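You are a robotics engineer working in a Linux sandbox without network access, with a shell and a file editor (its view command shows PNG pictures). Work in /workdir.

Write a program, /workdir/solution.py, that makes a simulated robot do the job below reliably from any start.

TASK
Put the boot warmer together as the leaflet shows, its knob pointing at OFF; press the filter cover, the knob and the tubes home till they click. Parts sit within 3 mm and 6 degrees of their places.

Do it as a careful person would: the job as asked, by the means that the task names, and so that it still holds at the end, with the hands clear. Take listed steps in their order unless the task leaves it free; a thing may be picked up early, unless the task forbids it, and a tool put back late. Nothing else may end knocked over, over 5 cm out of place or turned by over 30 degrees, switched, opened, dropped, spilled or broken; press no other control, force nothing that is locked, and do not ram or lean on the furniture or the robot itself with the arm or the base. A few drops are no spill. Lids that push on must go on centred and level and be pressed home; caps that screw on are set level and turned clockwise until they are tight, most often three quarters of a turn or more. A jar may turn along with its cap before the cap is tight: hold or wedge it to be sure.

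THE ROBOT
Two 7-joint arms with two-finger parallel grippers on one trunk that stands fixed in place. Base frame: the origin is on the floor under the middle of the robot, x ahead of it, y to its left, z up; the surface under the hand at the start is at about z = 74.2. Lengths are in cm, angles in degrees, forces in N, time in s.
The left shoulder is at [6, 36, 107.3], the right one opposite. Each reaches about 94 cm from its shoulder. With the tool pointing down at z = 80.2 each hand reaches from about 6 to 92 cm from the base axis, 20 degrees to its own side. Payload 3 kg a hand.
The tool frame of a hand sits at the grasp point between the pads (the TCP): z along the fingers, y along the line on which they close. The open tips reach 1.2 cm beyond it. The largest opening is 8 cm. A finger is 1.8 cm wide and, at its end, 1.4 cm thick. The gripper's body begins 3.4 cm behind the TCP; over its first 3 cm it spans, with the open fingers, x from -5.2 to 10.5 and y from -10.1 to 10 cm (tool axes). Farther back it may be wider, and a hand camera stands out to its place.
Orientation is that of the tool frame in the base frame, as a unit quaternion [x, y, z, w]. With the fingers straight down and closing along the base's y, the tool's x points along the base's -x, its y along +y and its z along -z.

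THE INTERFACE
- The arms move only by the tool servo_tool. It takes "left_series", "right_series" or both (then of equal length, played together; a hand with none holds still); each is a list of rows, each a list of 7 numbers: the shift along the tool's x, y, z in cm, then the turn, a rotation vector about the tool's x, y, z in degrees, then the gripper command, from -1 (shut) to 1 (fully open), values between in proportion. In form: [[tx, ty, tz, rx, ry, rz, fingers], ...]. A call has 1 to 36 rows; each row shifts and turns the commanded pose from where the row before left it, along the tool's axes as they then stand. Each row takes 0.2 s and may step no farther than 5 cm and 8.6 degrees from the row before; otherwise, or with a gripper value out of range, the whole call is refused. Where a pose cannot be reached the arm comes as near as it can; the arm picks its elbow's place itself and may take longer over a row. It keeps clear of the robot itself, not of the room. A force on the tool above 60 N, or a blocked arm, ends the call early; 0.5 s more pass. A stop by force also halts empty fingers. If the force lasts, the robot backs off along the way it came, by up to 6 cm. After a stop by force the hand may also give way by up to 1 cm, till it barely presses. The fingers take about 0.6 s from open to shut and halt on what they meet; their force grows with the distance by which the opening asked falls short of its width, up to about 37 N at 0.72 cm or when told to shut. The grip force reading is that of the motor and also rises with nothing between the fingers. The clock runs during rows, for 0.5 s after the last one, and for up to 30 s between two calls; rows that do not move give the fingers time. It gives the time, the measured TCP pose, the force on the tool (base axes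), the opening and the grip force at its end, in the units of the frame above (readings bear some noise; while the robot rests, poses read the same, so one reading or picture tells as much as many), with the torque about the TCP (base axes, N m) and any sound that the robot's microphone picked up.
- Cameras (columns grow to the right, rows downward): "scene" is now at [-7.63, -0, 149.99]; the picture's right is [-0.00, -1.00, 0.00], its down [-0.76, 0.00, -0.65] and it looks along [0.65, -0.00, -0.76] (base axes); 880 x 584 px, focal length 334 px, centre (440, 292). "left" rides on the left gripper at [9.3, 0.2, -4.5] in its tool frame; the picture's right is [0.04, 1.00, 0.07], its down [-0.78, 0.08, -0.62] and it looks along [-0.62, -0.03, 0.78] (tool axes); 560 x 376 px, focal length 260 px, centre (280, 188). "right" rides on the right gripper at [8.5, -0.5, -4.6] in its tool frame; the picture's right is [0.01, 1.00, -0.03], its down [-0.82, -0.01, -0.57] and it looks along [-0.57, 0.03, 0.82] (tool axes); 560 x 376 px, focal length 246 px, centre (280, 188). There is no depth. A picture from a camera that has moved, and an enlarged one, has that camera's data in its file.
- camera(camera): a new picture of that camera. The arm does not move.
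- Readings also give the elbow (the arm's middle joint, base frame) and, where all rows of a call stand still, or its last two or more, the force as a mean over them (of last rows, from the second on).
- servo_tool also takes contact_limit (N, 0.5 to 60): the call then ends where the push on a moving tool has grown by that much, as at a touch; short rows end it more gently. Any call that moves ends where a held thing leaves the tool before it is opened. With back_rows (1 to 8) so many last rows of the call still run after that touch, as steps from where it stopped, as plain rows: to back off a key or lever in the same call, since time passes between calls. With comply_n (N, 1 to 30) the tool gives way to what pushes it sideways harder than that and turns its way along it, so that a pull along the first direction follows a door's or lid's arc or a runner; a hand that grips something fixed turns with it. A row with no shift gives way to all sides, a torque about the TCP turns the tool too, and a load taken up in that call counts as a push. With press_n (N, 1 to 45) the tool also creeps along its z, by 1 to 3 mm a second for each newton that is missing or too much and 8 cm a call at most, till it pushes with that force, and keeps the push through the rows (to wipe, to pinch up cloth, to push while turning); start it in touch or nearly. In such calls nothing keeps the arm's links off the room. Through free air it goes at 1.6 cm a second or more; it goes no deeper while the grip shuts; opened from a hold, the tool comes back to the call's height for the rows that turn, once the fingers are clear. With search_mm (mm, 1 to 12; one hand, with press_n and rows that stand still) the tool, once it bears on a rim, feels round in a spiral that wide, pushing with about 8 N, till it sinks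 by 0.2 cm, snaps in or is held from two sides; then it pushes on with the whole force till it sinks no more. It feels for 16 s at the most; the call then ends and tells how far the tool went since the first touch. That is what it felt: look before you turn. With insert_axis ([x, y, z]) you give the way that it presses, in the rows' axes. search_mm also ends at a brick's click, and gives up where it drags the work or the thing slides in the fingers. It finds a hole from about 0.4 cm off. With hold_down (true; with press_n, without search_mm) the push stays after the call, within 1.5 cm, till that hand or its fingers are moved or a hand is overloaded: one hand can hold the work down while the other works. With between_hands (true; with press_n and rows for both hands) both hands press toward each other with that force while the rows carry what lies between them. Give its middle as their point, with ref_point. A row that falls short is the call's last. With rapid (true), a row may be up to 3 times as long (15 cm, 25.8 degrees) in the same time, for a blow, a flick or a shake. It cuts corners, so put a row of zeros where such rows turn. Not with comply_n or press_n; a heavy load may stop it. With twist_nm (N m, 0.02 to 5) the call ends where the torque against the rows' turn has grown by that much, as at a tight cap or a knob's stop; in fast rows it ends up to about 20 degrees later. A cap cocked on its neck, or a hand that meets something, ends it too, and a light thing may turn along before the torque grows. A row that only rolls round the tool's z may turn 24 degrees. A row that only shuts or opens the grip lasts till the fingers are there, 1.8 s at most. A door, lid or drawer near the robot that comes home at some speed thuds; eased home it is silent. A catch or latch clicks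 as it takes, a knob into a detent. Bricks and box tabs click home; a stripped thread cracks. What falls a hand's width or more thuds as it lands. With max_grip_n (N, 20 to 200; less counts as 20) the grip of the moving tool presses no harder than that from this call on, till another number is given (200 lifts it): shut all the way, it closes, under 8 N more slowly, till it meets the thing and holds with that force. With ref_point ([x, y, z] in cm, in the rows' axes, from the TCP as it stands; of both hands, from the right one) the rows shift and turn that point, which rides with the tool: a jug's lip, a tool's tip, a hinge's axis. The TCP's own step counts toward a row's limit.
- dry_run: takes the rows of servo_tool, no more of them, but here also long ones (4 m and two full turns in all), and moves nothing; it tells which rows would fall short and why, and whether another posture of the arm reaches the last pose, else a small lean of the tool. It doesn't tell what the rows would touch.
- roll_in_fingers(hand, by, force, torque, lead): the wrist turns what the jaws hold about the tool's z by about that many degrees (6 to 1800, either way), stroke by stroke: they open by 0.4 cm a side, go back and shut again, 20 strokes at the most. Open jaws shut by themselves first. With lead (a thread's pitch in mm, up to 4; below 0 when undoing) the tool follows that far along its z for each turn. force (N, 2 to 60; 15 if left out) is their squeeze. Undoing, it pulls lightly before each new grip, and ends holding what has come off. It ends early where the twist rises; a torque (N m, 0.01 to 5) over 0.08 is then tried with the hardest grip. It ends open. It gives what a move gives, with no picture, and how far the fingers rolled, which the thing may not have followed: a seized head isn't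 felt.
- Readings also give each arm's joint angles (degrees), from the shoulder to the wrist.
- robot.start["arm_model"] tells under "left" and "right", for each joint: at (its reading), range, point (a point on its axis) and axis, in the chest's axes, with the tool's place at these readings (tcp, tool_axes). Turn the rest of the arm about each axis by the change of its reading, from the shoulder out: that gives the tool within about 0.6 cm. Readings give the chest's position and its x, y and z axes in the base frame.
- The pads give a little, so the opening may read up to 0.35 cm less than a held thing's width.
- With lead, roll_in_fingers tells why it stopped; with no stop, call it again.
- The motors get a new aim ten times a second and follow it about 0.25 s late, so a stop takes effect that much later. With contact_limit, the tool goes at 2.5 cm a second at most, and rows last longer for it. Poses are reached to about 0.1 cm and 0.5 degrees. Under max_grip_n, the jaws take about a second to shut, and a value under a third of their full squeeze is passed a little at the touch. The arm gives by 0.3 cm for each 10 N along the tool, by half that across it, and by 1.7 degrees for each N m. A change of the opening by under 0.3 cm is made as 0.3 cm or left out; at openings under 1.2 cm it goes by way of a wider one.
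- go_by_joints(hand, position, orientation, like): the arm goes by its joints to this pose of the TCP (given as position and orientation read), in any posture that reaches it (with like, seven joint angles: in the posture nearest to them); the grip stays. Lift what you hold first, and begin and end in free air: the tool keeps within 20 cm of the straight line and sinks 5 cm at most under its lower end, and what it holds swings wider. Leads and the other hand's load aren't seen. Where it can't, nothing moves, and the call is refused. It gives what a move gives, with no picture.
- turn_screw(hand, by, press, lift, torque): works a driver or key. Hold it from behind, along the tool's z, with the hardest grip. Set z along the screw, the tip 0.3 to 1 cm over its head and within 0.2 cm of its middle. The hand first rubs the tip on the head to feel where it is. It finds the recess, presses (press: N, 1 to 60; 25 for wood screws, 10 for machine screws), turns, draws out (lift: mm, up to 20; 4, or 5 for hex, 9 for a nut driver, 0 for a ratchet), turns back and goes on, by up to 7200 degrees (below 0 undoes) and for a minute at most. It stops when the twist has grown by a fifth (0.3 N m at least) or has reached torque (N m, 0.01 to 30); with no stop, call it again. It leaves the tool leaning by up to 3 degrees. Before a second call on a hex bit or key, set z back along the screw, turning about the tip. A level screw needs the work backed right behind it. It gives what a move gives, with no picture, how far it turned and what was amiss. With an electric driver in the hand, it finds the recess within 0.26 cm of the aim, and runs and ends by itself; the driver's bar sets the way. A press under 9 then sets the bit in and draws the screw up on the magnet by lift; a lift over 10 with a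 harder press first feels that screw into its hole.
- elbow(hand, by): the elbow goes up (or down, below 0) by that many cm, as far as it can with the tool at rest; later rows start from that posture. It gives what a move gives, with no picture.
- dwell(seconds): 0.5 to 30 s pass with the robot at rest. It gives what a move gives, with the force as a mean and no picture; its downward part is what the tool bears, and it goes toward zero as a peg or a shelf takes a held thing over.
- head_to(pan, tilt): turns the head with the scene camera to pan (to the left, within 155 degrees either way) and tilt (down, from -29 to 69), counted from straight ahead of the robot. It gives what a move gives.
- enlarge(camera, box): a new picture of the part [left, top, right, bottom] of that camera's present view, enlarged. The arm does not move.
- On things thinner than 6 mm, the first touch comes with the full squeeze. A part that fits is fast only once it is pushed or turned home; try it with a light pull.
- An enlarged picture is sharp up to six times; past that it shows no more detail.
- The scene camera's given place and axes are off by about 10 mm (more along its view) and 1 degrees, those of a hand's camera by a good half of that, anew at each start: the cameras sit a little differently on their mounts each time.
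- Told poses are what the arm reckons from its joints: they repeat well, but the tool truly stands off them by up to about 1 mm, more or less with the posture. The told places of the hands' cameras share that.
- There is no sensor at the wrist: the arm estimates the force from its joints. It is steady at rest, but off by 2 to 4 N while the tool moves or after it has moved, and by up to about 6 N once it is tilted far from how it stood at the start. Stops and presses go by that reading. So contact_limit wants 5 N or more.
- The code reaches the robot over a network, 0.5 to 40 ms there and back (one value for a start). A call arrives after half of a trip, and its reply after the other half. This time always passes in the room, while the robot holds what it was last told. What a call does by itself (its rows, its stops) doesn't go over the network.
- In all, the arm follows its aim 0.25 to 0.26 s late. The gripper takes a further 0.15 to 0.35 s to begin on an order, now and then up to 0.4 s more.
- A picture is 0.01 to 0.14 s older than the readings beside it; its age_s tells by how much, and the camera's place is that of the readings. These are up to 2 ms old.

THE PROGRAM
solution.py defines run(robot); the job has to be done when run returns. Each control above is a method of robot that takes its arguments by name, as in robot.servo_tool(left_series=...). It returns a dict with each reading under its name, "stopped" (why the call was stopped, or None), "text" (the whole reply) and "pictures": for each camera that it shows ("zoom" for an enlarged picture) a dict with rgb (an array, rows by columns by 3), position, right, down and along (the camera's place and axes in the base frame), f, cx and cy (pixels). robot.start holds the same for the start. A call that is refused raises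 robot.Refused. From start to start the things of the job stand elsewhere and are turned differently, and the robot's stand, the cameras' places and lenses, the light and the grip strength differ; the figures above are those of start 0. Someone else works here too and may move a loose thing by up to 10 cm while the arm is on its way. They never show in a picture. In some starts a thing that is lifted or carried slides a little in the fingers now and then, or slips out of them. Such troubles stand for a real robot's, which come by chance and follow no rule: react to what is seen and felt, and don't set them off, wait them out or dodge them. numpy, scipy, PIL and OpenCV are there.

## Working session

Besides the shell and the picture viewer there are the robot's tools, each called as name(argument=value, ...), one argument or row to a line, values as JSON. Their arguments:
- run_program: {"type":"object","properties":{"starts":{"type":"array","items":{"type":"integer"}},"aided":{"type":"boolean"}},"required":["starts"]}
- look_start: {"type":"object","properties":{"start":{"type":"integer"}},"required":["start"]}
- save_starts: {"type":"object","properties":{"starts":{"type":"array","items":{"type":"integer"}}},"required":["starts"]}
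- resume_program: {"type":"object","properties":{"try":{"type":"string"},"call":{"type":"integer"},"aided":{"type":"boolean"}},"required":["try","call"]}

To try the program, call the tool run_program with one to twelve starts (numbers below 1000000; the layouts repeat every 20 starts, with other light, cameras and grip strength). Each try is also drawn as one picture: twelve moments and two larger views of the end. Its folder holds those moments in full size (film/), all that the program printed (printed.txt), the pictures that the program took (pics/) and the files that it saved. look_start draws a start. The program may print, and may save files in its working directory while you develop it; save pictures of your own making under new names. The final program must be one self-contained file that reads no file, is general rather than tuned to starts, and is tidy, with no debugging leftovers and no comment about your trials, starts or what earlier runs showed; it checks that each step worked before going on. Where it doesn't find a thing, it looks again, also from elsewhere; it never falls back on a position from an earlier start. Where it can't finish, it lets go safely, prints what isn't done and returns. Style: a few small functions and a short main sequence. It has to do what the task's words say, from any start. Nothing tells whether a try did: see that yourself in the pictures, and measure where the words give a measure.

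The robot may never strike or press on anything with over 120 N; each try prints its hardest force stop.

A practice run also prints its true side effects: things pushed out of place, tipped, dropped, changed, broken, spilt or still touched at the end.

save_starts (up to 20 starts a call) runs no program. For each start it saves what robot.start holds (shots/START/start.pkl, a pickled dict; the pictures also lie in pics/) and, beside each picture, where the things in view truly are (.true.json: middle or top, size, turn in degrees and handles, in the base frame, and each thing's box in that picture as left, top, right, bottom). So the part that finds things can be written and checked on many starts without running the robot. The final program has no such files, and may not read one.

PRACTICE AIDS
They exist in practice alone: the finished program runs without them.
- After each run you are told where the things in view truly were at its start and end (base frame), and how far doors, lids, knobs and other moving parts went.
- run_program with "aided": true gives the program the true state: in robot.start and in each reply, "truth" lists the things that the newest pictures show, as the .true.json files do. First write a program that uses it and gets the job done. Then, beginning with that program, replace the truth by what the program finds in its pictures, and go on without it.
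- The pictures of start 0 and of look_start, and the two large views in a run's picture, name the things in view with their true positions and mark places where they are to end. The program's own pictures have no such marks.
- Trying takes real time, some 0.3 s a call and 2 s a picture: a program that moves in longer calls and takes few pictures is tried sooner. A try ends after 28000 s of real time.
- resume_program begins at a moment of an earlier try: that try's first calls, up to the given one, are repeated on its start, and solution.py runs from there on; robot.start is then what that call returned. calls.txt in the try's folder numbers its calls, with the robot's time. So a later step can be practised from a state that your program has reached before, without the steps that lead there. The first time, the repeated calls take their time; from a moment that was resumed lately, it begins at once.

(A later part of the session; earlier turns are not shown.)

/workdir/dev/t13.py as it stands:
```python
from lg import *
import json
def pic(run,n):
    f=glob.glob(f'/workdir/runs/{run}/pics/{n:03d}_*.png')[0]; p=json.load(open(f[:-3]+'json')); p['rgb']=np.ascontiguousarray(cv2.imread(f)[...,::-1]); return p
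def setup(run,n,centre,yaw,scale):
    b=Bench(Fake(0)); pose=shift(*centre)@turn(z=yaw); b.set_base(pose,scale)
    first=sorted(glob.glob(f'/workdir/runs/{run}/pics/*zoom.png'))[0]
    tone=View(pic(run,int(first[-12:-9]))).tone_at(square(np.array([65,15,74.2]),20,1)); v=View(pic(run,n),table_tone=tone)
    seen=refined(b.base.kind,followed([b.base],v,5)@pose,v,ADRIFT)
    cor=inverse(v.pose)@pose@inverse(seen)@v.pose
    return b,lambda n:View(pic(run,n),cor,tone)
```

run_program(
  starts=[264,265,266,267,268,269,270,271,272,273,274,275],
)

```text
start 264: the program ran to its end; ended at 757 s after 264 calls; force stops 0; side effects: none; picture: runs/065_start264/film.png
truly, at the start (base frame, cm): boot warmer base middle [66.6, -18.6, 77.5], turned 163.0 degrees; felt filter middle [79.0, 10.9, 74.6], turned 114.0 degrees; drip cup middle [50.0, 15.3, 74.6], turned 49.0 degrees; nozzle middle [67.2, -0.3, 77.4], turned -116.0 degrees; drip cup middle [45.4, -8.4, 74.6], turned -103.0 degrees; nozzle middle [44.1, -25.4, 77.4], turned -170.0 degrees; filter cover middle [56.1, 1.1, 74.9], turned 127.0 degrees; timer knob middle [56.3, -27.2, 74.6], turned -19.0 degrees; air tube middle [61.5, 21.9, 75.6], turned -178.0 degrees; air tube middle [69.5, 10.6, 81.4], turned -86.0 degrees; worn sole brush middle [63.5, 35.4, 75.9], turned -89.0 degrees
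truly, at the end (base frame, cm): boot warmer base middle [66.6, -18.6, 77.5], turned 163.0 degrees; felt filter middle [72.1, -16.2, 80.0], turned 163.0 degrees; drip cup middle [71.7, -24.0, 82.2], turned -11.0 degrees; nozzle middle [71.7, -23.9, 96.5], turned -140.0 degrees; drip cup middle [59.4, -20.3, 82.2], turned -166.0 degrees; nozzle middle [59.4, -20.2, 96.5], turned 144.0 degrees; filter cover middle [72.1, -16.2, 80.2], turned 164.0 degrees; timer knob middle [62.9, -13.2, 80.0], turned 163.0 degrees; air tube middle [71.6, -23.9, 86.8], turned 133.0 degrees; air tube middle [59.5, -20.3, 86.8], turned 119.0 degrees; thumb nut middle [54.4, 53.6, 77.2], turned -90.0 degrees
Setback: the cover does not lie as it was seen.
Setback: the cover does not lie as it was seen.
Setback: the cover does not lie as it was seen.
The boot warmer is put together.

start 265: the program ran to its end; ended at 662 s after 243 calls; force stops 0; side effects: none; picture: runs/065_start265/film.png
truly, at the start (base frame, cm): boot warmer base middle [58.4, 2.9, 78.2], turned 8.0 degrees; felt filter middle [45.7, 21.9, 75.5], turned 98.0 degrees; drip cup middle [66.2, -12.5, 75.5], turned -156.0 degrees; nozzle middle [69.0, 26.0, 78.1], turned 9.0 degrees; drip cup middle [71.4, -28.4, 75.5], turned 75.0 degrees; nozzle middle [42.6, -13.3, 78.1], turned 85.0 degrees; filter cover middle [56.6, -14.7, 75.7], turned -2.0 degrees; timer knob middle [54.2, 22.2, 75.5], turned -58.0 degrees; air tube middle [72.8, -11.8, 76.4], turned -73.0 degrees; air tube middle [56.7, -27.4, 76.4], turned -30.0 degrees; worn sole brush middle [55.3, 34.7, 76.8], turned -94.0 degrees; light switch rocker middle [104.1, 19.1, 124.9], turned to 7.0 degrees (shut -7.0, open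 7.0); leaflet middle [91.9, -0.4, 89.0], turned -91.0 degrees
truly, at the end (base frame, cm): boot warmer base middle [58.4, 2.9, 78.2], turned 8.0 degrees; felt filter middle [54.6, -1.2, 80.5], turned 8.0 degrees; drip cup middle [52.1, 5.5, 82.5], turned -160.0 degrees; nozzle middle [63.8, 7.2, 95.9], turned -29.0 degrees; drip cup middle [63.8, 7.1, 82.5], turned 90.0 degrees; nozzle middle [52.1, 5.5, 95.9], turned 153.0 degrees; filter cover middle [54.6, -1.3, 80.7], turned 8.0 degrees; timer knob middle [63.7, -0.2, 80.5], turned 8.0 degrees; air tube middle [52.0, 5.5, 86.8], turned -114.0 degrees; air tube middle [63.8, 7.2, 86.8], turned -83.0 degrees; thumb nut middle [44.8, 54.7, 78.2], turned -88.0 degrees; boot scraper middle [54.9, 55.0, 79.6], turned -88.0 degrees; new sole brush middle [54.9, 55.0, 77.6], turned -88.0 degrees
truly, parts that move: light switch rocker turns from -7 (shut) to 7 (open) degrees: 7 at the start, 7 to 7 on the way, 7 at the end
The boot warmer is put together.

start 266: the program ran to its end; ended at 678 s after 241 calls; force stops 0; side effects: none; picture: runs/065_start266/film.png
truly, at the start (base frame, cm): boot warmer base middle [65.6, -13.8, 76.7], turned -79.0 degrees; felt filter middle [52.4, 1.4, 74.0], turned -59.0 degrees; drip cup middle [82.3, 11.1, 74.0], turned -63.0 degrees; nozzle middle [64.2, 2.9, 76.7], turned -158.0 degrees; drip cup middle [72.1, -44.9, 74.0], turned -111.0 degrees; nozzle middle [48.1, -30.5, 76.7], turned -119.0 degrees; filter cover middle [63.1, -42.2, 74.3], turned 111.0 degrees; timer knob middle [82.8, -25.9, 74.0], turned 25.0 degrees; air tube middle [81.6, -8.5, 74.9], turned -17.0 degrees; air tube middle [66.4, -31.3, 74.9], turned -104.0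 degrees; worn sole brush middle [70.9, 22.1, 75.2], turned -70.0 degrees; thumb nut middle [55.6, 34.5, 76.5], turned -68.0 degrees; boot scraper middle [64.5, 38.0, 77.8], turned -68.0 degrees; new sole brush middle [64.5, 38.0, 76.0], turned -68.0 degrees; thumb nut middle [73.5, 41.6, 76.5], turned -68.0 degrees
truly, at the end (base frame, cm): boot warmer base middle [65.5, -13.7, 76.7], turned -80.0 degrees; felt filter middle [61.2, -9.9, 79.1], turned -80.0 degrees; drip cup middle [68.0, -7.1, 81.2], turned -105.0 degrees; nozzle middle [70.0, -19.0, 94.9], turned -167.0 degrees; drip cup middle [70.0, -19.1, 81.2], turned -101.0 degrees; nozzle middle [67.9, -7.1, 94.9], turned -94.0 degrees; filter cover middle [61.1, -10.0, 79.4], turned 100.0 degrees; timer knob middle [62.5, -19.2, 79.1], turned -80.0 degrees; air tube middle [68.0, -7.1, 85.6], turned 171.0 degrees; air tube middle [70.1, -19.1, 85.6], turned -95.0 degrees
The boot warmer is put together.

start 267: the program ran to its end; ended at 982 s after 375 calls; force stops 0; side effects: none; picture: runs/065_start267/film.png
truly, at the start (base frame, cm): boot warmer base middle [67.6, 0.8, 77.8], turned -132.0 degrees; felt filter middle [46.0, 10.5, 75.1], turned 57.0 degrees; drip cup middle [48.0, -6.4, 75.0], turned 148.0 degrees; nozzle middle [54.3, 7.9, 77.7], turned -36.0 degrees; drip cup middle [67.1, -21.5, 75.0], turned -24.0 degrees; nozzle middle [60.7, -23.2, 77.7], turned 7.0 degrees; filter cover middle [65.6, 28.8, 75.3], turned 140.0 degrees; timer knob middle [76.2, -18.6, 75.1], turned -98.0 degrees; air tube middle [53.4, 28.3, 75.9], turned -92.0 degrees; air tube middle [49.7, -20.9, 75.9], turned 142.0 degrees; worn sole brush middle [66.0, 40.8, 76.3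], turned -107.0 degrees
truly, at the end (base frame, cm): boot warmer base middle [67.8, 1.8, 77.8], turned -137.0 degrees; felt filter middle [68.5, 7.4, 80.1], turned 43.0 degrees; drip cup middle [66.0, -4.7, 82.1], turned 147.0 degrees; nozzle middle [65.9, -4.7, 95.6], turned -55.0 degrees; drip cup middle [74.6, 3.4, 82.1], turned 79.0 degrees; nozzle middle [74.5, 3.4, 95.6], turned -83.0 degrees; filter cover middle [68.5, 7.4, 80.3], turned 43.0 degrees; timer knob middle [61.7, 1.3, 80.1], turned -137.0 degrees; air tube middle [65.9, -4.8, 86.4], turned 88.0 degrees; air tube middle [74.5, 3.4, 86.4], turned -107.0 degrees; thumb nut middle [52.4, 62.8, 77.7], turned -102.0 degrees; boot scraper middle [61.9, 60.7, 79.0], turned -102.0 degrees
Setback: the cover does not sit right.
Setback: the cover does not sit right.
Setback: the cover does not sit right.
Setback: the cover does not sit right.
Setback: the cover does not sit right.
Setback: the knob does not lie as it was seen.
The boot warmer is put together.

start 268: the program ran to its end; ended at 805 s after 268 calls; force stops 0; side effects: none; picture: runs/065_start268/film.png
truly, at the start (base frame, cm): boot warmer base middle [66.8, 10.8, 77.3], turned -88.0 degrees; felt filter middle [51.6, 25.8, 74.5], turned -101.0 degrees; drip cup middle [78.2, 27.8, 74.4], turned 38.0 degrees; nozzle middle [53.4, 16.5, 77.2], turned 136.0 degrees; drip cup middle [51.2, -18.1, 74.4], turned 115.0 degrees; nozzle middle [76.4, -18.5, 77.2], turned -161.0 degrees; filter cover middle [49.0, -4.4, 74.7], turned 0.0 degrees; timer knob middle [67.5, -10.9, 74.5], turned 110.0 degrees; air tube middle [73.8, 37.7, 75.4], turned 75.0 degrees; air tube middle [81.4, 8.2, 75.4], turned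 -178.0 degrees; worn sole brush middle [57.2, 46.8, 75.6], turned -86.0 degrees
truly, at the end (base frame, cm): boot warmer base middle [66.8, 10.8, 77.3], turned -88.0 degrees; felt filter middle [62.8, 15.1, 79.7], turned -88.0 degrees; drip cup middle [70.6, 4.7, 81.8], turned 63.0 degrees; nozzle middle [70.1, 17.2, 95.8], turned 107.0 degrees; drip cup middle [70.0, 17.2, 81.8], turned 143.0 degrees; nozzle middle [70.6, 4.8, 95.8], turned -160.0 degrees; filter cover middle [62.8, 15.2, 79.9], turned 93.0 degrees; timer knob middle [63.0, 5.7, 79.7], turned -87.0 degrees; air tube middle [70.1, 17.2, 86.3], turned 82.0 degrees; air tube middle [70.6, 4.8, 86.3], turned 78.0 degrees; worn sole brush middle [57.2, 46.8, 75.6], turned -86.0 degrees
truly, parts that move: light switch rocker turns from -7 (shut) to 7 (open) degrees: 7 at the start, 7 to 7 on the way, 7 at the end
Setback: the tube does not lie as it was seen.
The boot warmer is put together.

start 269: the program ran to its end; ended at 665 s after 243 calls; force stops 0; side effects: none; picture: runs/065_start269/film.png
truly, at the start (base frame, cm): boot warmer base middle [57.1, -9.2, 77.5], turned 6.0 degrees; felt filter middle [48.0, 14.3, 74.8], turned 111.0 degrees; drip cup middle [59.9, 5.6, 74.7], turned 51.0 degrees; nozzle middle [70.5, 18.4, 77.4], turned -91.0 degrees; drip cup middle [38.1, -10.5, 74.7], turned -94.0 degrees; nozzle middle [38.0, -19.8, 77.4], turned 52.0 degrees; filter cover middle [46.1, 3.0, 75.0], turned 43.0 degrees; timer knob middle [60.6, -34.1, 74.8], turned -140.0 degrees; air tube middle [49.5, 22.7, 75.6], turned 177.0 degrees; air tube middle [44.7, -27.9, 75.6], turned -1.0 degrees; worn sole brush middle [59.0, 31.3, 76.0], turned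 -92.0 degrees; boot scraper middle [51.9, 50.3, 78.7], turned -105.0 degrees; thumb nut middle [61.4, 47.8, 77.4], turned -105.0 degrees; new sole brush middle [51.9, 50.3, 76.8], turned -105.0 degrees; thumb nut middle [42.3, 52.8, 77.4], turned -105.0 degrees
truly, at the end (base frame, cm): boot warmer base middle [57.1, -9.2, 77.5], turned 6.0 degrees; felt filter middle [53.2, -13.4, 79.9], turned 6.0 degrees; drip cup middle [50.6, -6.3, 82.0], turned 15.0 degrees; nozzle middle [50.7, -6.3, 95.8], turned -124.0 degrees; drip cup middle [62.8, -5.0, 82.0], turned -72.0 degrees; nozzle middle [62.9, -5.0, 95.8], turned 118.0 degrees; filter cover middle [53.1, -13.4, 80.2], turned 6.0 degrees; timer knob middle [62.4, -12.6, 79.9], turned 4.0 degrees; air tube middle [62.8, -5.0, 86.4], turned -84.0 degrees; air tube middle [50.7, -6.3, 86.4], turned -84.0 degrees; thumb nut middle [42.3, 52.8, 77.4], turned -105.0 degrees; boot scraper middle [51.9, 50.3, 78.7], turned -105.0 degrees; new sole brush middle [51.9, 50.3, 76.8], turned -105.0 degrees; thumb nut middle [61.4, 47.8, 77.4], turned -105.0 degrees
truly, parts that move: light switch rocker turns from -7 (shut) to 7 (open) degrees: 7 at the start, 7 to 7 on the way, 7 at the end
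The boot warmer is put together.

start 270: the program ran to its end; ended at 629 s after 241 calls; force stops 0; side effects: none; picture: runs/065_start270/film.png
truly, at the start (base frame, cm): boot warmer base middle [58.7, 2.0, 78.9], turned -81.0 degrees; felt filter middle [43.7, 14.3, 75.9], turned -158.0 degrees; drip cup middle [62.9, -24.3, 75.8], turned -117.0 degrees; nozzle middle [65.1, 21.7, 78.8], turned 94.0 degrees; drip cup middle [38.1, -23.0, 75.8], turned 81.0 degrees; nozzle middle [41.9, 4.7, 78.8], turned 89.0 degrees; filter cover middle [53.7, 20.5, 76.2], turned -73.0 degrees; timer knob middle [49.2, -18.0, 75.9], turned -71.0 degrees; air tube middle [48.8, 31.5, 76.9], turned -83.0 degrees; air tube middle [62.5, -17.0, 82.9], turned 38.0 degrees; worn sole brush middle [60.0, 41.3, 77.0], turned -102.0 degrees; leaflet middle [86.0, -2.7, 88.3], turned -84.0 degrees
truly, at the end (base frame, cm): boot warmer base middle [58.7, 2.0, 78.9], turned -81.0 degrees; felt filter middle [54.0, 6.0, 81.4], turned -80.0 degrees; drip cup middle [63.5, -3.8, 83.7], turned -86.0 degrees; nozzle middle [61.4, 9.0, 98.5], turned 77.0 degrees; drip cup middle [61.4, 9.1, 83.7], turned 119.0 degrees; nozzle middle [63.6, -3.9, 98.5], turned 128.0 degrees; filter cover middle [53.9, 6.0, 81.7], turned 100.0 degrees; timer knob middle [55.4, -3.9, 81.4], turned -80.0 degrees; air tube middle [61.4, 9.1, 88.4], turned -51.0 degrees; air tube middle [63.5, -3.9, 88.4], turned 48.0 degrees; thumb nut middle [53.5, 58.9, 78.3], turned -93.0 degrees; boot scraper middle [63.1, 58.3, 79.7], turned -93.0 degrees
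Setback: the nozzle slipped.
The boot warmer is put together.

start 271: the program ran to its end; ended at 729 s after 268 calls; force stops 0; side effects: none; picture: runs/065_start271/film.png
truly, at the start (base frame, cm): boot warmer base middle [66.8, 5.0, 77.9], turned -165.0 degrees; felt filter middle [59.4, -25.4, 75.3], turned -159.0 degrees; drip cup middle [55.4, 18.6, 75.2], turned -115.0 degrees; nozzle middle [46.9, 13.9, 77.8], turned 34.0 degrees; drip cup middle [75.8, -11.0, 75.2], turned 9.0 degrees; nozzle middle [67.9, -29.9, 77.8], turned -135.0 degrees; filter cover middle [58.8, -8.7, 75.5], turned -9.0 degrees; timer knob middle [58.0, -33.4, 75.3], turned -2.0 degrees; air tube middle [72.8, 21.2, 76.1], turned 61.0 degrees; air tube middle [79.1, -26.4, 76.1], turned -174.0 degrees; worn sole brush middle [56.2, 30.1, 76.5], turned -76.0 degrees; boot scraper middle [52.6, 50.1, 79.1], turned -87.0 degrees; thumb nut middle [43.1, 49.5, 77.8], turned -87.0 degrees; new sole brush middle [52.6, 50.1, 77.2], turned -87.0 degrees; thumb nut middle [62.0, 50.6, 77.8], turned -87.0 degrees
truly, at the end (base frame, cm): boot warmer base middle [66.8, 5.0, 77.9], turned -165.0 degrees; drip cup middle [62.0, 0.2, 82.2], turned -119.0 degrees; nozzle middle [73.3, 3.2, 95.4], turned -27.0 degrees; drip cup middle [73.4, 3.2, 82.2], turned -26.0 degrees; nozzle middle [62.0, 0.3, 95.4], turned -93.0 degrees; filter cover middle [70.0, 9.5, 80.4], turned 15.0 degrees; timer knob middle [61.2, 7.5, 80.2], turned -166.0 degrees; air tube middle [73.3, 3.2, 86.4], turned 89.0 degrees; air tube middle [62.0, 0.2, 86.4], turned -76.0 degrees; thumb nut middle [43.1, 49.5, 77.8], turned -87.0 degrees; boot scraper middle [52.6, 50.1, 79.1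], turned -87.0 degrees; new sole brush middle [52.6, 50.1, 77.2], turned -87.0 degrees; thumb nut middle [62.0, 50.6, 77.8], turned -87.0 degrees
truly, parts that move: light switch rocker turns from -7 (shut) to 7 (open) degrees: 7 at the start, 7 to 7 on the way, 7 at the end
The boot warmer is put together.

start 272: the program ran to its end; ended at 1485 s after 535 calls; force stops 0; side effects: none; picture: runs/065_start272/film.png
truly, at the start (base frame, cm): boot warmer base middle [65.4, 14.9, 77.5], turned -95.0 degrees; felt filter middle [46.0, 35.6, 74.9], turned -101.0 degrees; drip cup middle [63.4, -13.2, 74.8], turned 150.0 degrees; nozzle middle [55.9, 34.9, 77.5], turned -94.0 degrees; drip cup middle [50.6, -9.4, 74.8], turned -80.0 degrees; nozzle middle [63.9, -2.2, 77.5], turned -18.0 degrees; filter cover middle [81.8, -7.7, 75.1], turned 157.0 degrees; timer knob middle [72.0, 33.6, 74.9], turned -173.0 degrees; air tube middle [71.9, 39.6, 75.7], turned -82.0 degrees; air tube middle [83.3, 4.7, 75.7], turned 169.0 degrees; worn sole brush middle [63.4, 50.4, 76.1], turned -87.0 degrees; boot scraper middle [56.1, 65.1, 78.7], turned -85.0 degrees; thumb nut middle [46.5, 64.2, 77.4], turned -85.0 degrees; new sole brush middle [56.1, 65.1, 76.9], turned -85.0 degrees; thumb nut middle [65.6, 66.0, 77.4], turned -85.0 degrees
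truly, at the end (base frame, cm): boot warmer base middle [57.7, 14.1, 77.5], turned -96.0 degrees; felt filter middle [54.6, 18.7, 79.8], turned -96.0 degrees; drip cup middle [61.6, 19.7, 81.8], turned 151.0 degrees; nozzle middle [61.7, 19.5, 95.0], turned 76.0 degrees; drip cup middle [60.5, 8.0, 81.8], turned -63.0 degrees; nozzle middle [60.5, 8.0, 95.0], turned -9.0 degrees; filter cover middle [54.6, 18.7, 80.0], turned -96.0 degrees; timer knob middle [53.5, 9.8, 79.8], turned -92.0 degrees; air tube middle [61.7, 19.6, 86.0], turned 61.0 degrees; air tube middle [60.5, 8.0, 86.0], turned -81.0 degrees; thumb nut middle [46.5, 64.2, 77.4], turned -85.0 degrees; boot scraper middle [56.1, 65.1, 78.7], turned -85.0 degrees; new sole brush middle [56.1, 65.1, 76.9], turned -85.0 degrees
truly, parts that move: light switch rocker turns from -7 (shut) to 7 (open) degrees: 7 at the start, 7 to 7 on the way, 7 at the end
Setback: the nozzle slipped.
Setback: the cup does not go in.
Setback: the cup has to be taken anew.
Setback: the left arm did not get to its goal.
Setback: the nozzle has to be taken anew.
Setback: the left arm did not get to its goal.
Setback: the nozzle has to be taken anew.
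Setback: the left arm did not get to its goal.
Setback: the nozzle has to be taken anew.
Setback: the left arm did not get to its goal.
Setback: the nozzle has to be taken anew.
Setback: the left arm did not get to its goal.
Setback: the nozzle has to be taken anew.
Setback: the left arm did not get to its goal.
Setback: the nozzle has to be taken anew.
Setback: the left arm did not get to its goal.
Setback: the nozzle has to be taken anew.
Setback: the left arm did not get to its goal.
Setback: the nozzle has to be taken anew.
Setback: the left arm did not get to its goal.
Setback: the nozzle has to be taken anew.
Setback: the left arm did not get to its goal.
Setback: the nozzle has to be taken anew.
Setback: the nozzle does not go in.
Setback: the nozzle has to be taken anew.
The boot warmer is put together.

start 273: the program ran to its end; ended at 937 s after 327 calls; force stops 0; side effects: none; picture: runs/065_start273/film.png
truly, at the start (base frame, cm): boot warmer base middle [62.7, 3.3, 77.6], turned -82.0 degrees; felt filter middle [57.5, 19.9, 74.9], turned 55.0 degrees; drip cup middle [44.8, 14.6, 74.9], turned -64.0 degrees; nozzle middle [60.3, 29.1, 77.6], turned -97.0 degrees; drip cup middle [50.0, -23.4, 74.9], turned -149.0 degrees; nozzle middle [74.8, 6.5, 77.6], turned 125.0 degrees; filter cover middle [47.4, -6.0, 75.2], turned -158.0 degrees; timer knob middle [53.7, -12.3, 74.9], turned -98.0 degrees; air tube middle [70.1, 27.4, 75.8], turned -171.0 degrees; air tube middle [66.4, -18.5, 75.8], turned 73.0 degrees; worn sole brush middle [50.4, 37.6, 76.2], turned -82.0 degrees; thumb nut middle [41.0, 53.4, 77.5], turned -63.0 degrees; boot scraper middle [49.8, 57.9, 78.9], turned -63.0 degrees; new sole brush middle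 [49.8, 57.9, 77.0], turned -63.0 degrees; leaflet middle [90.9, 0.0, 86.8], turned -80.0 degrees
truly, at the end (base frame, cm): boot warmer base middle [63.0, 3.4, 77.6], turned -84.0 degrees; felt filter middle [58.9, 7.4, 80.0], turned 96.0 degrees; drip cup middle [67.1, -2.3, 82.0], turned -75.0 degrees; nozzle middle [67.0, -2.2, 95.6], turned -126.0 degrees; drip cup middle [65.8, 9.8, 82.0], turned -113.0 degrees; nozzle middle [65.9, 9.7, 95.6], turned 84.0 degrees; filter cover middle [58.9, 7.3, 80.2], turned -84.0 degrees; timer knob middle [59.6, -1.9, 80.0], turned -81.0 degrees; air tube middle [65.9, 9.7, 86.4], turned 40.0 degrees; air tube middle [67.1, -2.3, 86.4], turned -69.0 degrees; thumb nut middle [41.0, 53.4, 77.5], turned -63.0 degrees; boot scraper middle [49.8, 57.9, 78.9], turned -63.0 degrees; new sole brush middle [49.8, 57.9, 77.0], turned -63.0 degrees; worn sole brush middle [50.4, 37.6, 76.2], turned -82.0 degrees; thumb nut middle [58.7, 62.4, 77.5], turned -63.0 degrees
truly, parts that move: light switch rocker turns from -7 (shut) to 7 (open) degrees: 7 at the start, 7 to 7 on the way, 7 at the end
Setback: the cover slipped.
Setback: the cover does not lie as it was seen.
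Setback: the cover does not lie as it was seen.
Setback: the cover does not lie as it was seen.
Setback: the tube does not lie as it was seen.
Setback: the tube does not lie as it was seen.
The boot warmer is put together.

start 274: the program ran to its end; ended at 779 s after 275 calls; force stops 0; side effects: none; picture: runs/065_start274/film.png
truly, at the start (base frame, cm): boot warmer base middle [64.3, 2.4, 78.1], turned -76.0 degrees; felt filter middle [58.6, 21.4, 75.3], turned -32.0 degrees; drip cup middle [45.8, -24.8, 75.3], turned -117.0 degrees; nozzle middle [49.1, 14.0, 78.1], turned 50.0 degrees; drip cup middle [43.4, -8.4, 75.3], turned 163.0 degrees; nozzle middle [64.1, -18.5, 78.1], turned -19.0 degrees; filter cover middle [55.8, -16.0, 75.6], turned -90.0 degrees; timer knob middle [68.9, 20.0, 75.3], turned 104.0 degrees; air tube middle [77.9, -1.6, 81.9], turned -18.0 degrees; air tube middle [77.1, -16.0, 76.2], turned 0.0 degrees; worn sole brush middle [56.8, 41.3, 76.6], turned -91.0 degrees; leaflet middle [92.1, 3.9, 87.7], turned -92.0 degrees
truly, at the end (base frame, cm): boot warmer base middle [64.3, 2.5, 78.1], turned -76.0 degrees; felt filter middle [59.6, 5.9, 80.5], turned -76.0 degrees; drip cup middle [69.4, -2.7, 82.7], turned -87.0 degrees; nozzle middle [69.3, -2.6, 96.6], turned 2.0 degrees; drip cup middle [66.3, 9.3, 82.7], turned -154.0 degrees; nozzle middle [66.3, 9.3, 96.6], turned -81.0 degrees; filter cover middle [59.6, 5.9, 80.8], turned 104.0 degrees; timer knob middle [61.7, -3.4, 80.6], turned -76.0 degrees; air tube middle [69.3, -2.7, 87.1], turned 22.0 degrees; air tube middle [66.3, 9.3, 87.1], turned -42.0 degrees; thumb nut middle [46.1, 59.6, 78.0], turned -85.0 degrees; boot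 scraper middle [56.2, 60.4, 79.4], turned -85.0 degrees; new sole brush middle [56.2, 60.4, 77.4], turned -85.0 degrees; worn sole brush middle [56.8, 41.3, 76.6], turned -91.0 degrees
truly, parts that move: light switch rocker turns from -7 (shut) to 7 (open) degrees: 7 at the start, 7 to 7 on the way, 7 at the end
Setback: the knob does not lie as it was seen.
The boot warmer is put together.

start 275: the program ran to its end; ended at 934 s after 320 calls; force stops 0; side effects: none; picture: runs/065_start275/film.png
truly, at the start (base frame, cm): boot warmer base middle [48.0, -14.7, 78.0], turned -17.0 degrees; felt filter middle [30.5, 3.3, 75.0], turned -45.0 degrees; drip cup middle [48.5, 13.0, 75.0], turned 69.0 degrees; nozzle middle [44.4, 0.8, 77.9], turned 58.0 degrees; drip cup middle [39.9, -34.9, 75.0], turned -80.0 degrees; nozzle middle [33.4, -26.7, 77.9], turned -142.0 degrees; filter cover middle [29.2, -13.3, 75.3], turned 58.0 degrees; timer knob middle [25.4, -40.0, 75.0], turned 71.0 degrees; air tube middle [61.3, 9.0, 76.0], turned 130.0 degrees; air tube middle [46.7, -27.1, 82.0], turned 26.0 degrees; worn sole brush middle [52.7, 22.5, 76.2], turned -87.0 degrees; leaflet middle [79.1, -21.2, 88.3], turned -94.0 degrees; boot scraper middle [49.5, 39.6, 78.9], turned -97.0 degrees; thumb nut middle [59.2, 38.4, 77.5], turned -97.0 degrees; new sole brush middle [49.5, 39.6, 77.0], turned -97.0 degrees; thumb nut middle [39.7, 40.7, 77.5], turned -97.0 degrees
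truly, at the end (base frame, cm): boot warmer base middle [47.3, -13.4, 78.0], turned -18.0 degrees; felt filter middle [41.6, -15.7, 80.5], turned -18.0 degrees; drip cup middle [42.1, -7.8, 82.8], turned 63.0 degrees; nozzle middle [42.2, -7.8, 97.5], turned 94.0 degrees; drip cup middle [54.7, -11.8, 82.8], turned -109.0 degrees; nozzle middle [54.7, -11.7, 97.5], turned -86.0 degrees; filter cover middle [41.6, -15.8, 80.8], turned -18.0 degrees; timer knob middle [51.1, -19.0, 80.5], turned -16.0 degrees; air tube middle [42.2, -7.8, 87.5], turned 73.0 degrees; air tube middle [54.7, -11.7, 87.5], turned 54.0 degrees; thumb nut middle [39.7, 40.7, 77.5], turned -97.0 degrees; boot scraper middle [49.5, 39.6, 78.9], turned -97.0 degrees; new sole brush middle [49.5, 39.6, 77.0], turned -97.0 degrees
The boot warmer is put together.
```

```bash
cd /workdir && python3 dev/ends.py <<'EOF'
264 66.6 -18.6 77.5 163|72.1 -16.2 80.0 163|72.1 -16.2 80.2 164|62.9 -13.2 80.0 163|71.6 -23.9 86.8|59.5 -20.3 86.8|71.7 -24.0 82.2|59.4 -20.3 82.2|71.7 -23.9 96.5|59.4 -20.2 96.5
265 58.4 2.9 78.2 8|54.6 -1.2 80.5 8|54.6 -1.3 80.7 8|63.7 -0.2 80.5 8|52.0 5.5 86.8|63.8 7.2 86.8|52.1 5.5 82.5|63.8 7.1 82.5|63.8 7.2 95.9|52.1 5.5 95.9
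266 65.5 -13.7 76.7 -80|61.2 -9.9 79.1 -80|61.1 -10.0 79.4 100|62.5 -19.2 79.1 -80|68.0 -7.1 85.6|70.1 -19.1 85.6|68.0 -7.1 81.2|70.0 -19.1 81.2|70.0 -19.0 94.9|67.9 -7.1 94.9
267 67.8 1.8 77.8 -137|68.5 7.4 80.1 43|68.5 7.4 80.3 43|61.7 1.3 80.1 -137|65.9 -4.8 86.4|74.5 3.4 86.4|66.0 -4.7 82.1|74.6 3.4 82.1|65.9 -4.7 95.6|74.5 3.4 95.6
268 66.8 10.8 77.3 -88|62.8 15.1 79.7 -88|62.8 15.2 79.9 93|63.0 5.7 79.7 -87|70.1 17.2 86.3|70.6 4.8 86.3|70.6 4.7 81.8|70.0 17.2 81.8|70.1 17.2 95.8|70.6 4.8 95.8
269 57.1 -9.2 77.5 6|53.2 -13.4 79.9 6|53.1 -13.4 80.2 6|62.4 -12.6 79.9 4|62.8 -5.0 86.4|50.7 -6.3 86.4|50.6 -6.3 82.0|62.8 -5.0 82.0|50.7 -6.3 95.8|62.9 -5.0 95.8
270 58.7 2.0 78.9 -81|54.0 6.0 81.4 -80|53.9 6.0 81.7 100|55.4 -3.9 81.4 -80|61.4 9.1 88.4|63.5 -3.9 88.4|63.5 -3.8 83.7|61.4 9.1 83.7|61.4 9.0 98.5|63.6 -3.9 98.5
272 57.7 14.1 77.5 -96|54.6 18.7 79.8 -96|54.6 18.7 80.0 -96|53.5 9.8 79.8 -92|61.7 19.6 86.0|60.5 8.0 86.0|61.6 19.7 81.8|60.5 8.0 81.8|61.7 19.5 95.0|60.5 8.0 95.0
273 63.0 3.4 77.6 -84|58.9 7.4 80.0 96|58.9 7.3 80.2 -84|59.6 -1.9 80.0 -81|65.9 9.7 86.4|67.1 -2.3 86.4|67.1 -2.3 82.0|65.8 9.8 82.0|67.0 -2.2 95.6|65.9 9.7 95.6
274 64.3 2.5 78.1 -76|59.6 5.9 80.5 -76|59.6 5.9 80.8 104|61.7 -3.4 80.6 -76|69.3 -2.7 87.1|66.3 9.3 87.1|69.4 -2.7 82.7|66.3 9.3 82.7|69.3 -2.6 96.6|66.3 9.3 96.6
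275 47.3 -13.4 78.0 -18|41.6 -15.7 80.5 -18|41.6 -15.8 80.8 -18|51.1 -19.0 80.5 -16|42.2 -7.8 87.5|54.7 -11.7 87.5|42.1 -7.8 82.8|54.7 -11.8 82.8|42.2 -7.8 97.5|54.7 -11.7 97.5
EOF
cp solution.py /tmp/solution_065.py; rm -rf /tmp/src_065; cp -r src /tmp/src_065; cat dev/cs.py; for s in 271 267 272; do ls runs/065_start$s/pics/*.png | sed 's/.*\///; s/.png//' | tr '\n' ' '; echo; echo; done; cat dev/t18.py
```

```text
264 scale 1.184 worst 1.5 mm (nozzle) dz mm [0.4, -0.1, 0.5, 0.6, 0.6, 0.5, 0.5, -0.2, -0.2] yaw felt/cover/knob 0.0 1.0 0.0 True
265 scale 1.102 worst 1.0 mm (felt) dz mm [0.1, -0.2, 0.2, 0.0, 0.0, -0.3, -0.3, -0.0, -0.0] yaw felt/cover/knob 0.0 0.0 0.0 True
266 scale 1.134 worst 1.7 mm (felt) dz mm [0.5, 1.1, 0.6, 0.6, 0.6, 0.4, 0.4, -0.1, -0.1] yaw felt/cover/knob 0.0 0.0 0.0 True
267 scale 1.105 worst 2.1 mm (cup) dz mm [0.1, -0.3, 0.2, -0.2, -0.2, -0.4, -0.4, 0.5, 0.5] yaw felt/cover/knob 0.0 0.0 0.0 True
268 scale 1.152 worst 2.1 mm (cup) dz mm [0.1, -0.3, 0.2, 0.2, 0.2, -0.3, -0.3, 0.0, 0.0] yaw felt/cover/knob 0.0 1.0 1.0 True
269 scale 1.139 worst 1.5 mm (felt) dz mm [0.4, 1.0, 0.5, 0.1, 0.1, 0.2, 0.2, 0.0, 0.0] yaw felt/cover/knob 0.0 0.0 -2.0 True
270 scale 1.219 worst 1.3 mm (cover) dz mm [-0.3, 0.1, -0.2, -0.1, -0.1, 0.1, 0.1, 0.2, 0.2] yaw felt/cover/knob 1.0 1.0 1.0 True
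272 scale 1.088 worst 1.8 mm (cup) dz mm [0.4, 0.1, 0.5, 0.1, 0.1, 0.2, 0.2, 0.2, 0.2] yaw felt/cover/knob 0.0 0.0 4.0 True
273 scale 1.122 worst 1.3 mm (nozzle) dz mm [0.7, 0.4, 0.8, 0.5, 0.5, -0.1, -0.1, -0.2, -0.2] yaw felt/cover/knob 0.0 0.0 3.0 True
274 scale 1.152 worst 1.6 mm (knob) dz mm [0.1, 0.7, 1.2, 0.1, 0.1, 0.7, 0.7, -0.0, -0.0] yaw felt/cover/knob 0.0 0.0 0.0 True
275 scale 1.216 worst 1.7 mm (cup) dz mm [-0.2, 0.2, -0.1, 0.2, 0.2, 0.2, 0.2, -0.3, -0.3] yaw felt/cover/knob 0.0 0.0 2.0 True
import glob,cv2,numpy as np,sys,json
# cs.py RUN from to [cols] : contact sheet of a try's own pictures
d='/workdir/runs/'+sys.argv[1]; a,b=int(sys.argv[2]),int(sys.argv[3]); c=int(sys.argv[4]) if len(sys.argv)>4 else 6; w=1620//c
ims=[]
for f in sorted(glob.glob(d+'/pics/*zoom.png')):
    n=int(f[-12:-9])
    if a<=n<=b:
        im=cv2.resize(cv2.imread(f),(w,w*2//3),interpolation=cv2.INTER_AREA); cv2.putText(im,str(n),(4,16),0,.55,(0,255,0),2); ims.append(im)
while len(ims)%c: ims.append(ims[0]*0)
cv2.imwrite('/tmp/v.png',np.vstack([np.hstack(ims[i:i+c]) for i in range(0,len(ims),c)])); print(len(ims))
000_left 000_right 000_scene 001_left 002_right 003_scene 007_zoom 011_zoom 014_zoom 016_zoom 019_zoom 022_zoom 031_zoom 034_zoom 036_zoom 039_zoom 042_zoom 046_zoom 047_zoom 049_zoom 059_zoom 060_zoom 062_zoom 063_zoom 067_zoom 073_zoom 077_zoom 087_zoom 088_zoom 093_zoom 100_zoom 111_zoom 112_zoom 122_zoom 123_zoom 125_zoom 134_zoom 135_zoom 137_zoom 138_zoom 146_zoom 147_zoom 158_zoom 159_zoom 163_zoom 170_zoom 171_zoom 172_zoom 182_zoom 183_zoom 192_zoom 193_zoom 196_zoom 202_zoom 203_zoom 204_zoom 215_zoom 216_zoom 217_zoom 228_zoom 229_zoom 232_zoom 239_zoom 247_zoom 248_zoom 249_zoom 252_zoom 258_zoom 266_zoom 267_zoom 268_zoom 270_zoom 274_zoom 280_zoom 286_zoom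 287_zoom 288_zoom 293_zoom 299_zoom 306_zoom 307_zoom 309_zoom 

000_left 000_right 000_scene 001_left 002_right 003_scene 007_zoom 012_zoom 015_zoom 018_zoom 020_zoom 023_zoom 032_zoom 035_zoom 037_zoom 040_zoom 042_zoom 048_zoom 050_zoom 052_zoom 053_zoom 064_zoom 065_zoom 067_zoom 068_zoom 069_zoom 073_zoom 082_zoom 085_zoom 086_zoom 088_zoom 089_zoom 098_zoom 099_zoom 101_zoom 108_zoom 120_zoom 121_zoom 122_zoom 123_zoom 125_zoom 132_zoom 143_zoom 144_zoom 145_zoom 147_zoom 149_zoom 156_zoom 164_zoom 165_zoom 167_zoom 169_zoom 175_zoom 186_zoom 187_zoom 189_zoom 191_zoom 197_zoom 206_zoom 207_zoom 208_zoom 209_zoom 213_zoom 219_zoom 230_zoom 231_zoom 232_zoom 242_zoom 243_zoom 246_zoom 251_zoom 254_zoom 260_zoom 269_zoom 270_zoom 280_zoom 281_zoom 283_zoom 289_zoom 290_zoom 291_zoom 302_zoom 303_zoom 312_zoom 313_zoom 315_zoom 322_zoom 323_zoom 324_zoom 334_zoom 335_zoom 346_zoom 347_zoom 350_zoom 356_zoom 364_zoom 365_zoom 367_zoom 373_zoom 381_zoom 382_zoom 386_zoom 392_zoom 398_zoom 399_zoom 402_zoom 409_zoom 419_zoom 420_zoom 421_zoom 

000_left 000_right 000_scene 001_left 002_right 003_scene 007_zoom 011_zoom 014_zoom 018_zoom 022_zoom 025_zoom 034_zoom 037_zoom 039_zoom 042_zoom 045_zoom 051_zoom 053_zoom 055_zoom 066_zoom 067_zoom 075_zoom 076_zoom 078_zoom 079_zoom 080_zoom 083_zoom 093_zoom 096_zoom 103_zoom 106_zoom 113_zoom 114_zoom 117_zoom 124_zoom 126_zoom 137_zoom 138_zoom 141_zoom 147_zoom 158_zoom 159_zoom 160_zoom 170_zoom 171_zoom 175_zoom 182_zoom 192_zoom 193_zoom 197_zoom 204_zoom 205_zoom 206_zoom 218_zoom 219_zoom 220_zoom 225_zoom 231_zoom 233_zoom 246_zoom 247_zoom 248_zoom 252_zoom 254_zoom 256_zoom 262_zoom 268_zoom 274_zoom 275_zoom 276_zoom 280_zoom 286_zoom 292_zoom 293_zoom 294_zoom 298_zoom 304_zoom 311_zoom 312_zoom 316_zoom 322_zoom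 323_zoom 324_zoom 334_zoom 336_zoom 342_zoom 343_zoom 344_zoom 354_zoom 356_zoom 362_zoom 363_zoom 364_zoom 374_zoom 376_zoom 382_zoom 383_zoom 384_zoom 394_zoom 396_zoom 403_zoom 404_zoom 405_zoom 416_zoom 418_zoom 424_zoom 425_zoom 427_zoom 434_zoom 435_zoom 436_zoom 445_zoom 447_zoom 453_zoom 454_zoom 455_zoom 465_zoom 467_zoom 473_zoom 474_zoom 475_zoom 486_zoom 490_zoom 496_zoom 497_zoom 498_zoom 507_zoom 510_zoom 517_zoom 518_zoom 519_zoom 529_zoom 531_zoom 538_zoom 539_zoom 541_zoom 548_zoom 549_zoom 550_zoom 552_zoom 553_zoom 565_zoom 567_zoom 573_zoom 574_zoom 575_zoom 577_zoom 578_zoom 586_zoom 587_zoom 589_zoom 

# rebuild the calibration of a plain (unlogged) try from its pictures
from t13 import *
def recal(run,mid_z):
    f=f'/workdir/dev/cache/recal_{run}.pkl'; b=Bench(Fake(0))
    if not os.path.exists(f):
        ns=[int(x[-12:-9]) for x in sorted(glob.glob(f'/workdir/runs/{run}/pics/*zoom.png'))][:12]; P=[pic(run,n) for n in ns]
        c=np.array([60,0,74.2]); tones={'scene':View(P[0]).tone_at(square(c+[5,15,0],20,1))}
        s,pose,scale=find_base(View(P[0],table_tone=tones['scene']),c,WORK_RADIUS,USUAL_SCALE*np.array([.93,1,1.07])); b.set_base(pose,scale)
        out=b.base.body.grown([3,3,0]).corners
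        for h,ps in (('left',P[1:6]),('right',P[6:11])): tones[h]=np.median([View(p).past([out]).tone_at(square(b.centre,20,1)) for p in ps],axis=0)
        V=[(c,View(p,table_tone=tones[c])) for c,p in zip(['left']*5+['right']*5+['scene'],P[1:])]
        calibrate(b,pose,V); k=b.base.kind; calibrate(b,b.base.pose,V,mid_z+0.07-k.middle[2]+DECK*k.scale)
        pickle.dump((b.base.pose,b.base.kind.scale,{c.name:(c.correction,tones[c.name]) for c in [b.scene]+[a.camera for a in b.arms]}),open(f,'wb'))
    pose,scale,cams=pickle.load(open(f,'rb')); b.set_base(pose,scale); return b,cams
class Cam:
    def __init__(s,v): s.v=v
    def look(s,*a): return s.v
if __name__=='__main__':
    run='063_start251'; b,cams=recal(run,77.9); print(place_of(b.base.pose),yaw_of(b.base.pose),b.base.kind.scale)
    seat=[s for s in SEATS if s.name=='cup' and b.seat_pose(s)[0,3]>70][0]
    b.parts=[Thing(b.kinds[s.name],b.seat_pose(s),s) for s in SEATS[:7]]
    b.move_base(b.base_motion(View(pic(run,256),*cams['scene']))[1]); print(place_of(b.base.pose)); ims=[]
    for n,c in ((257,'scene'),(259,'left'),(259,'right'),(285,'left'),(285,'right')):
        v=View(pic(run,n),*cams[c]); s,p,sh=seen_in_seat(b,seat,Cam(v)); print(n,c,round(s,2),sh,place_of(p)-place_of(b.seat_pose(seat)),turn_between(b.seat_pose(seat),p))
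        ims.append(cv2.resize(draw(pic(run,n),[(b.kinds['cup'],p,v)],r=7),(560,376)))
    sheet(ims,3,'/tmp/v.png')
```

```bash
cd /workdir && python3 dev/cs.py 065_start271 59 125 5 && cp /tmp/v.png /tmp/v1.png && python3 dev/cs.py 065_start267 64 232 7 && cp /tmp/v.png /tmp/v2.png && python3 dev/cs.py 065_start272 204 364 7 && cp /tmp/v.png /tmp/v3.png
```

```text
20
49
49
```

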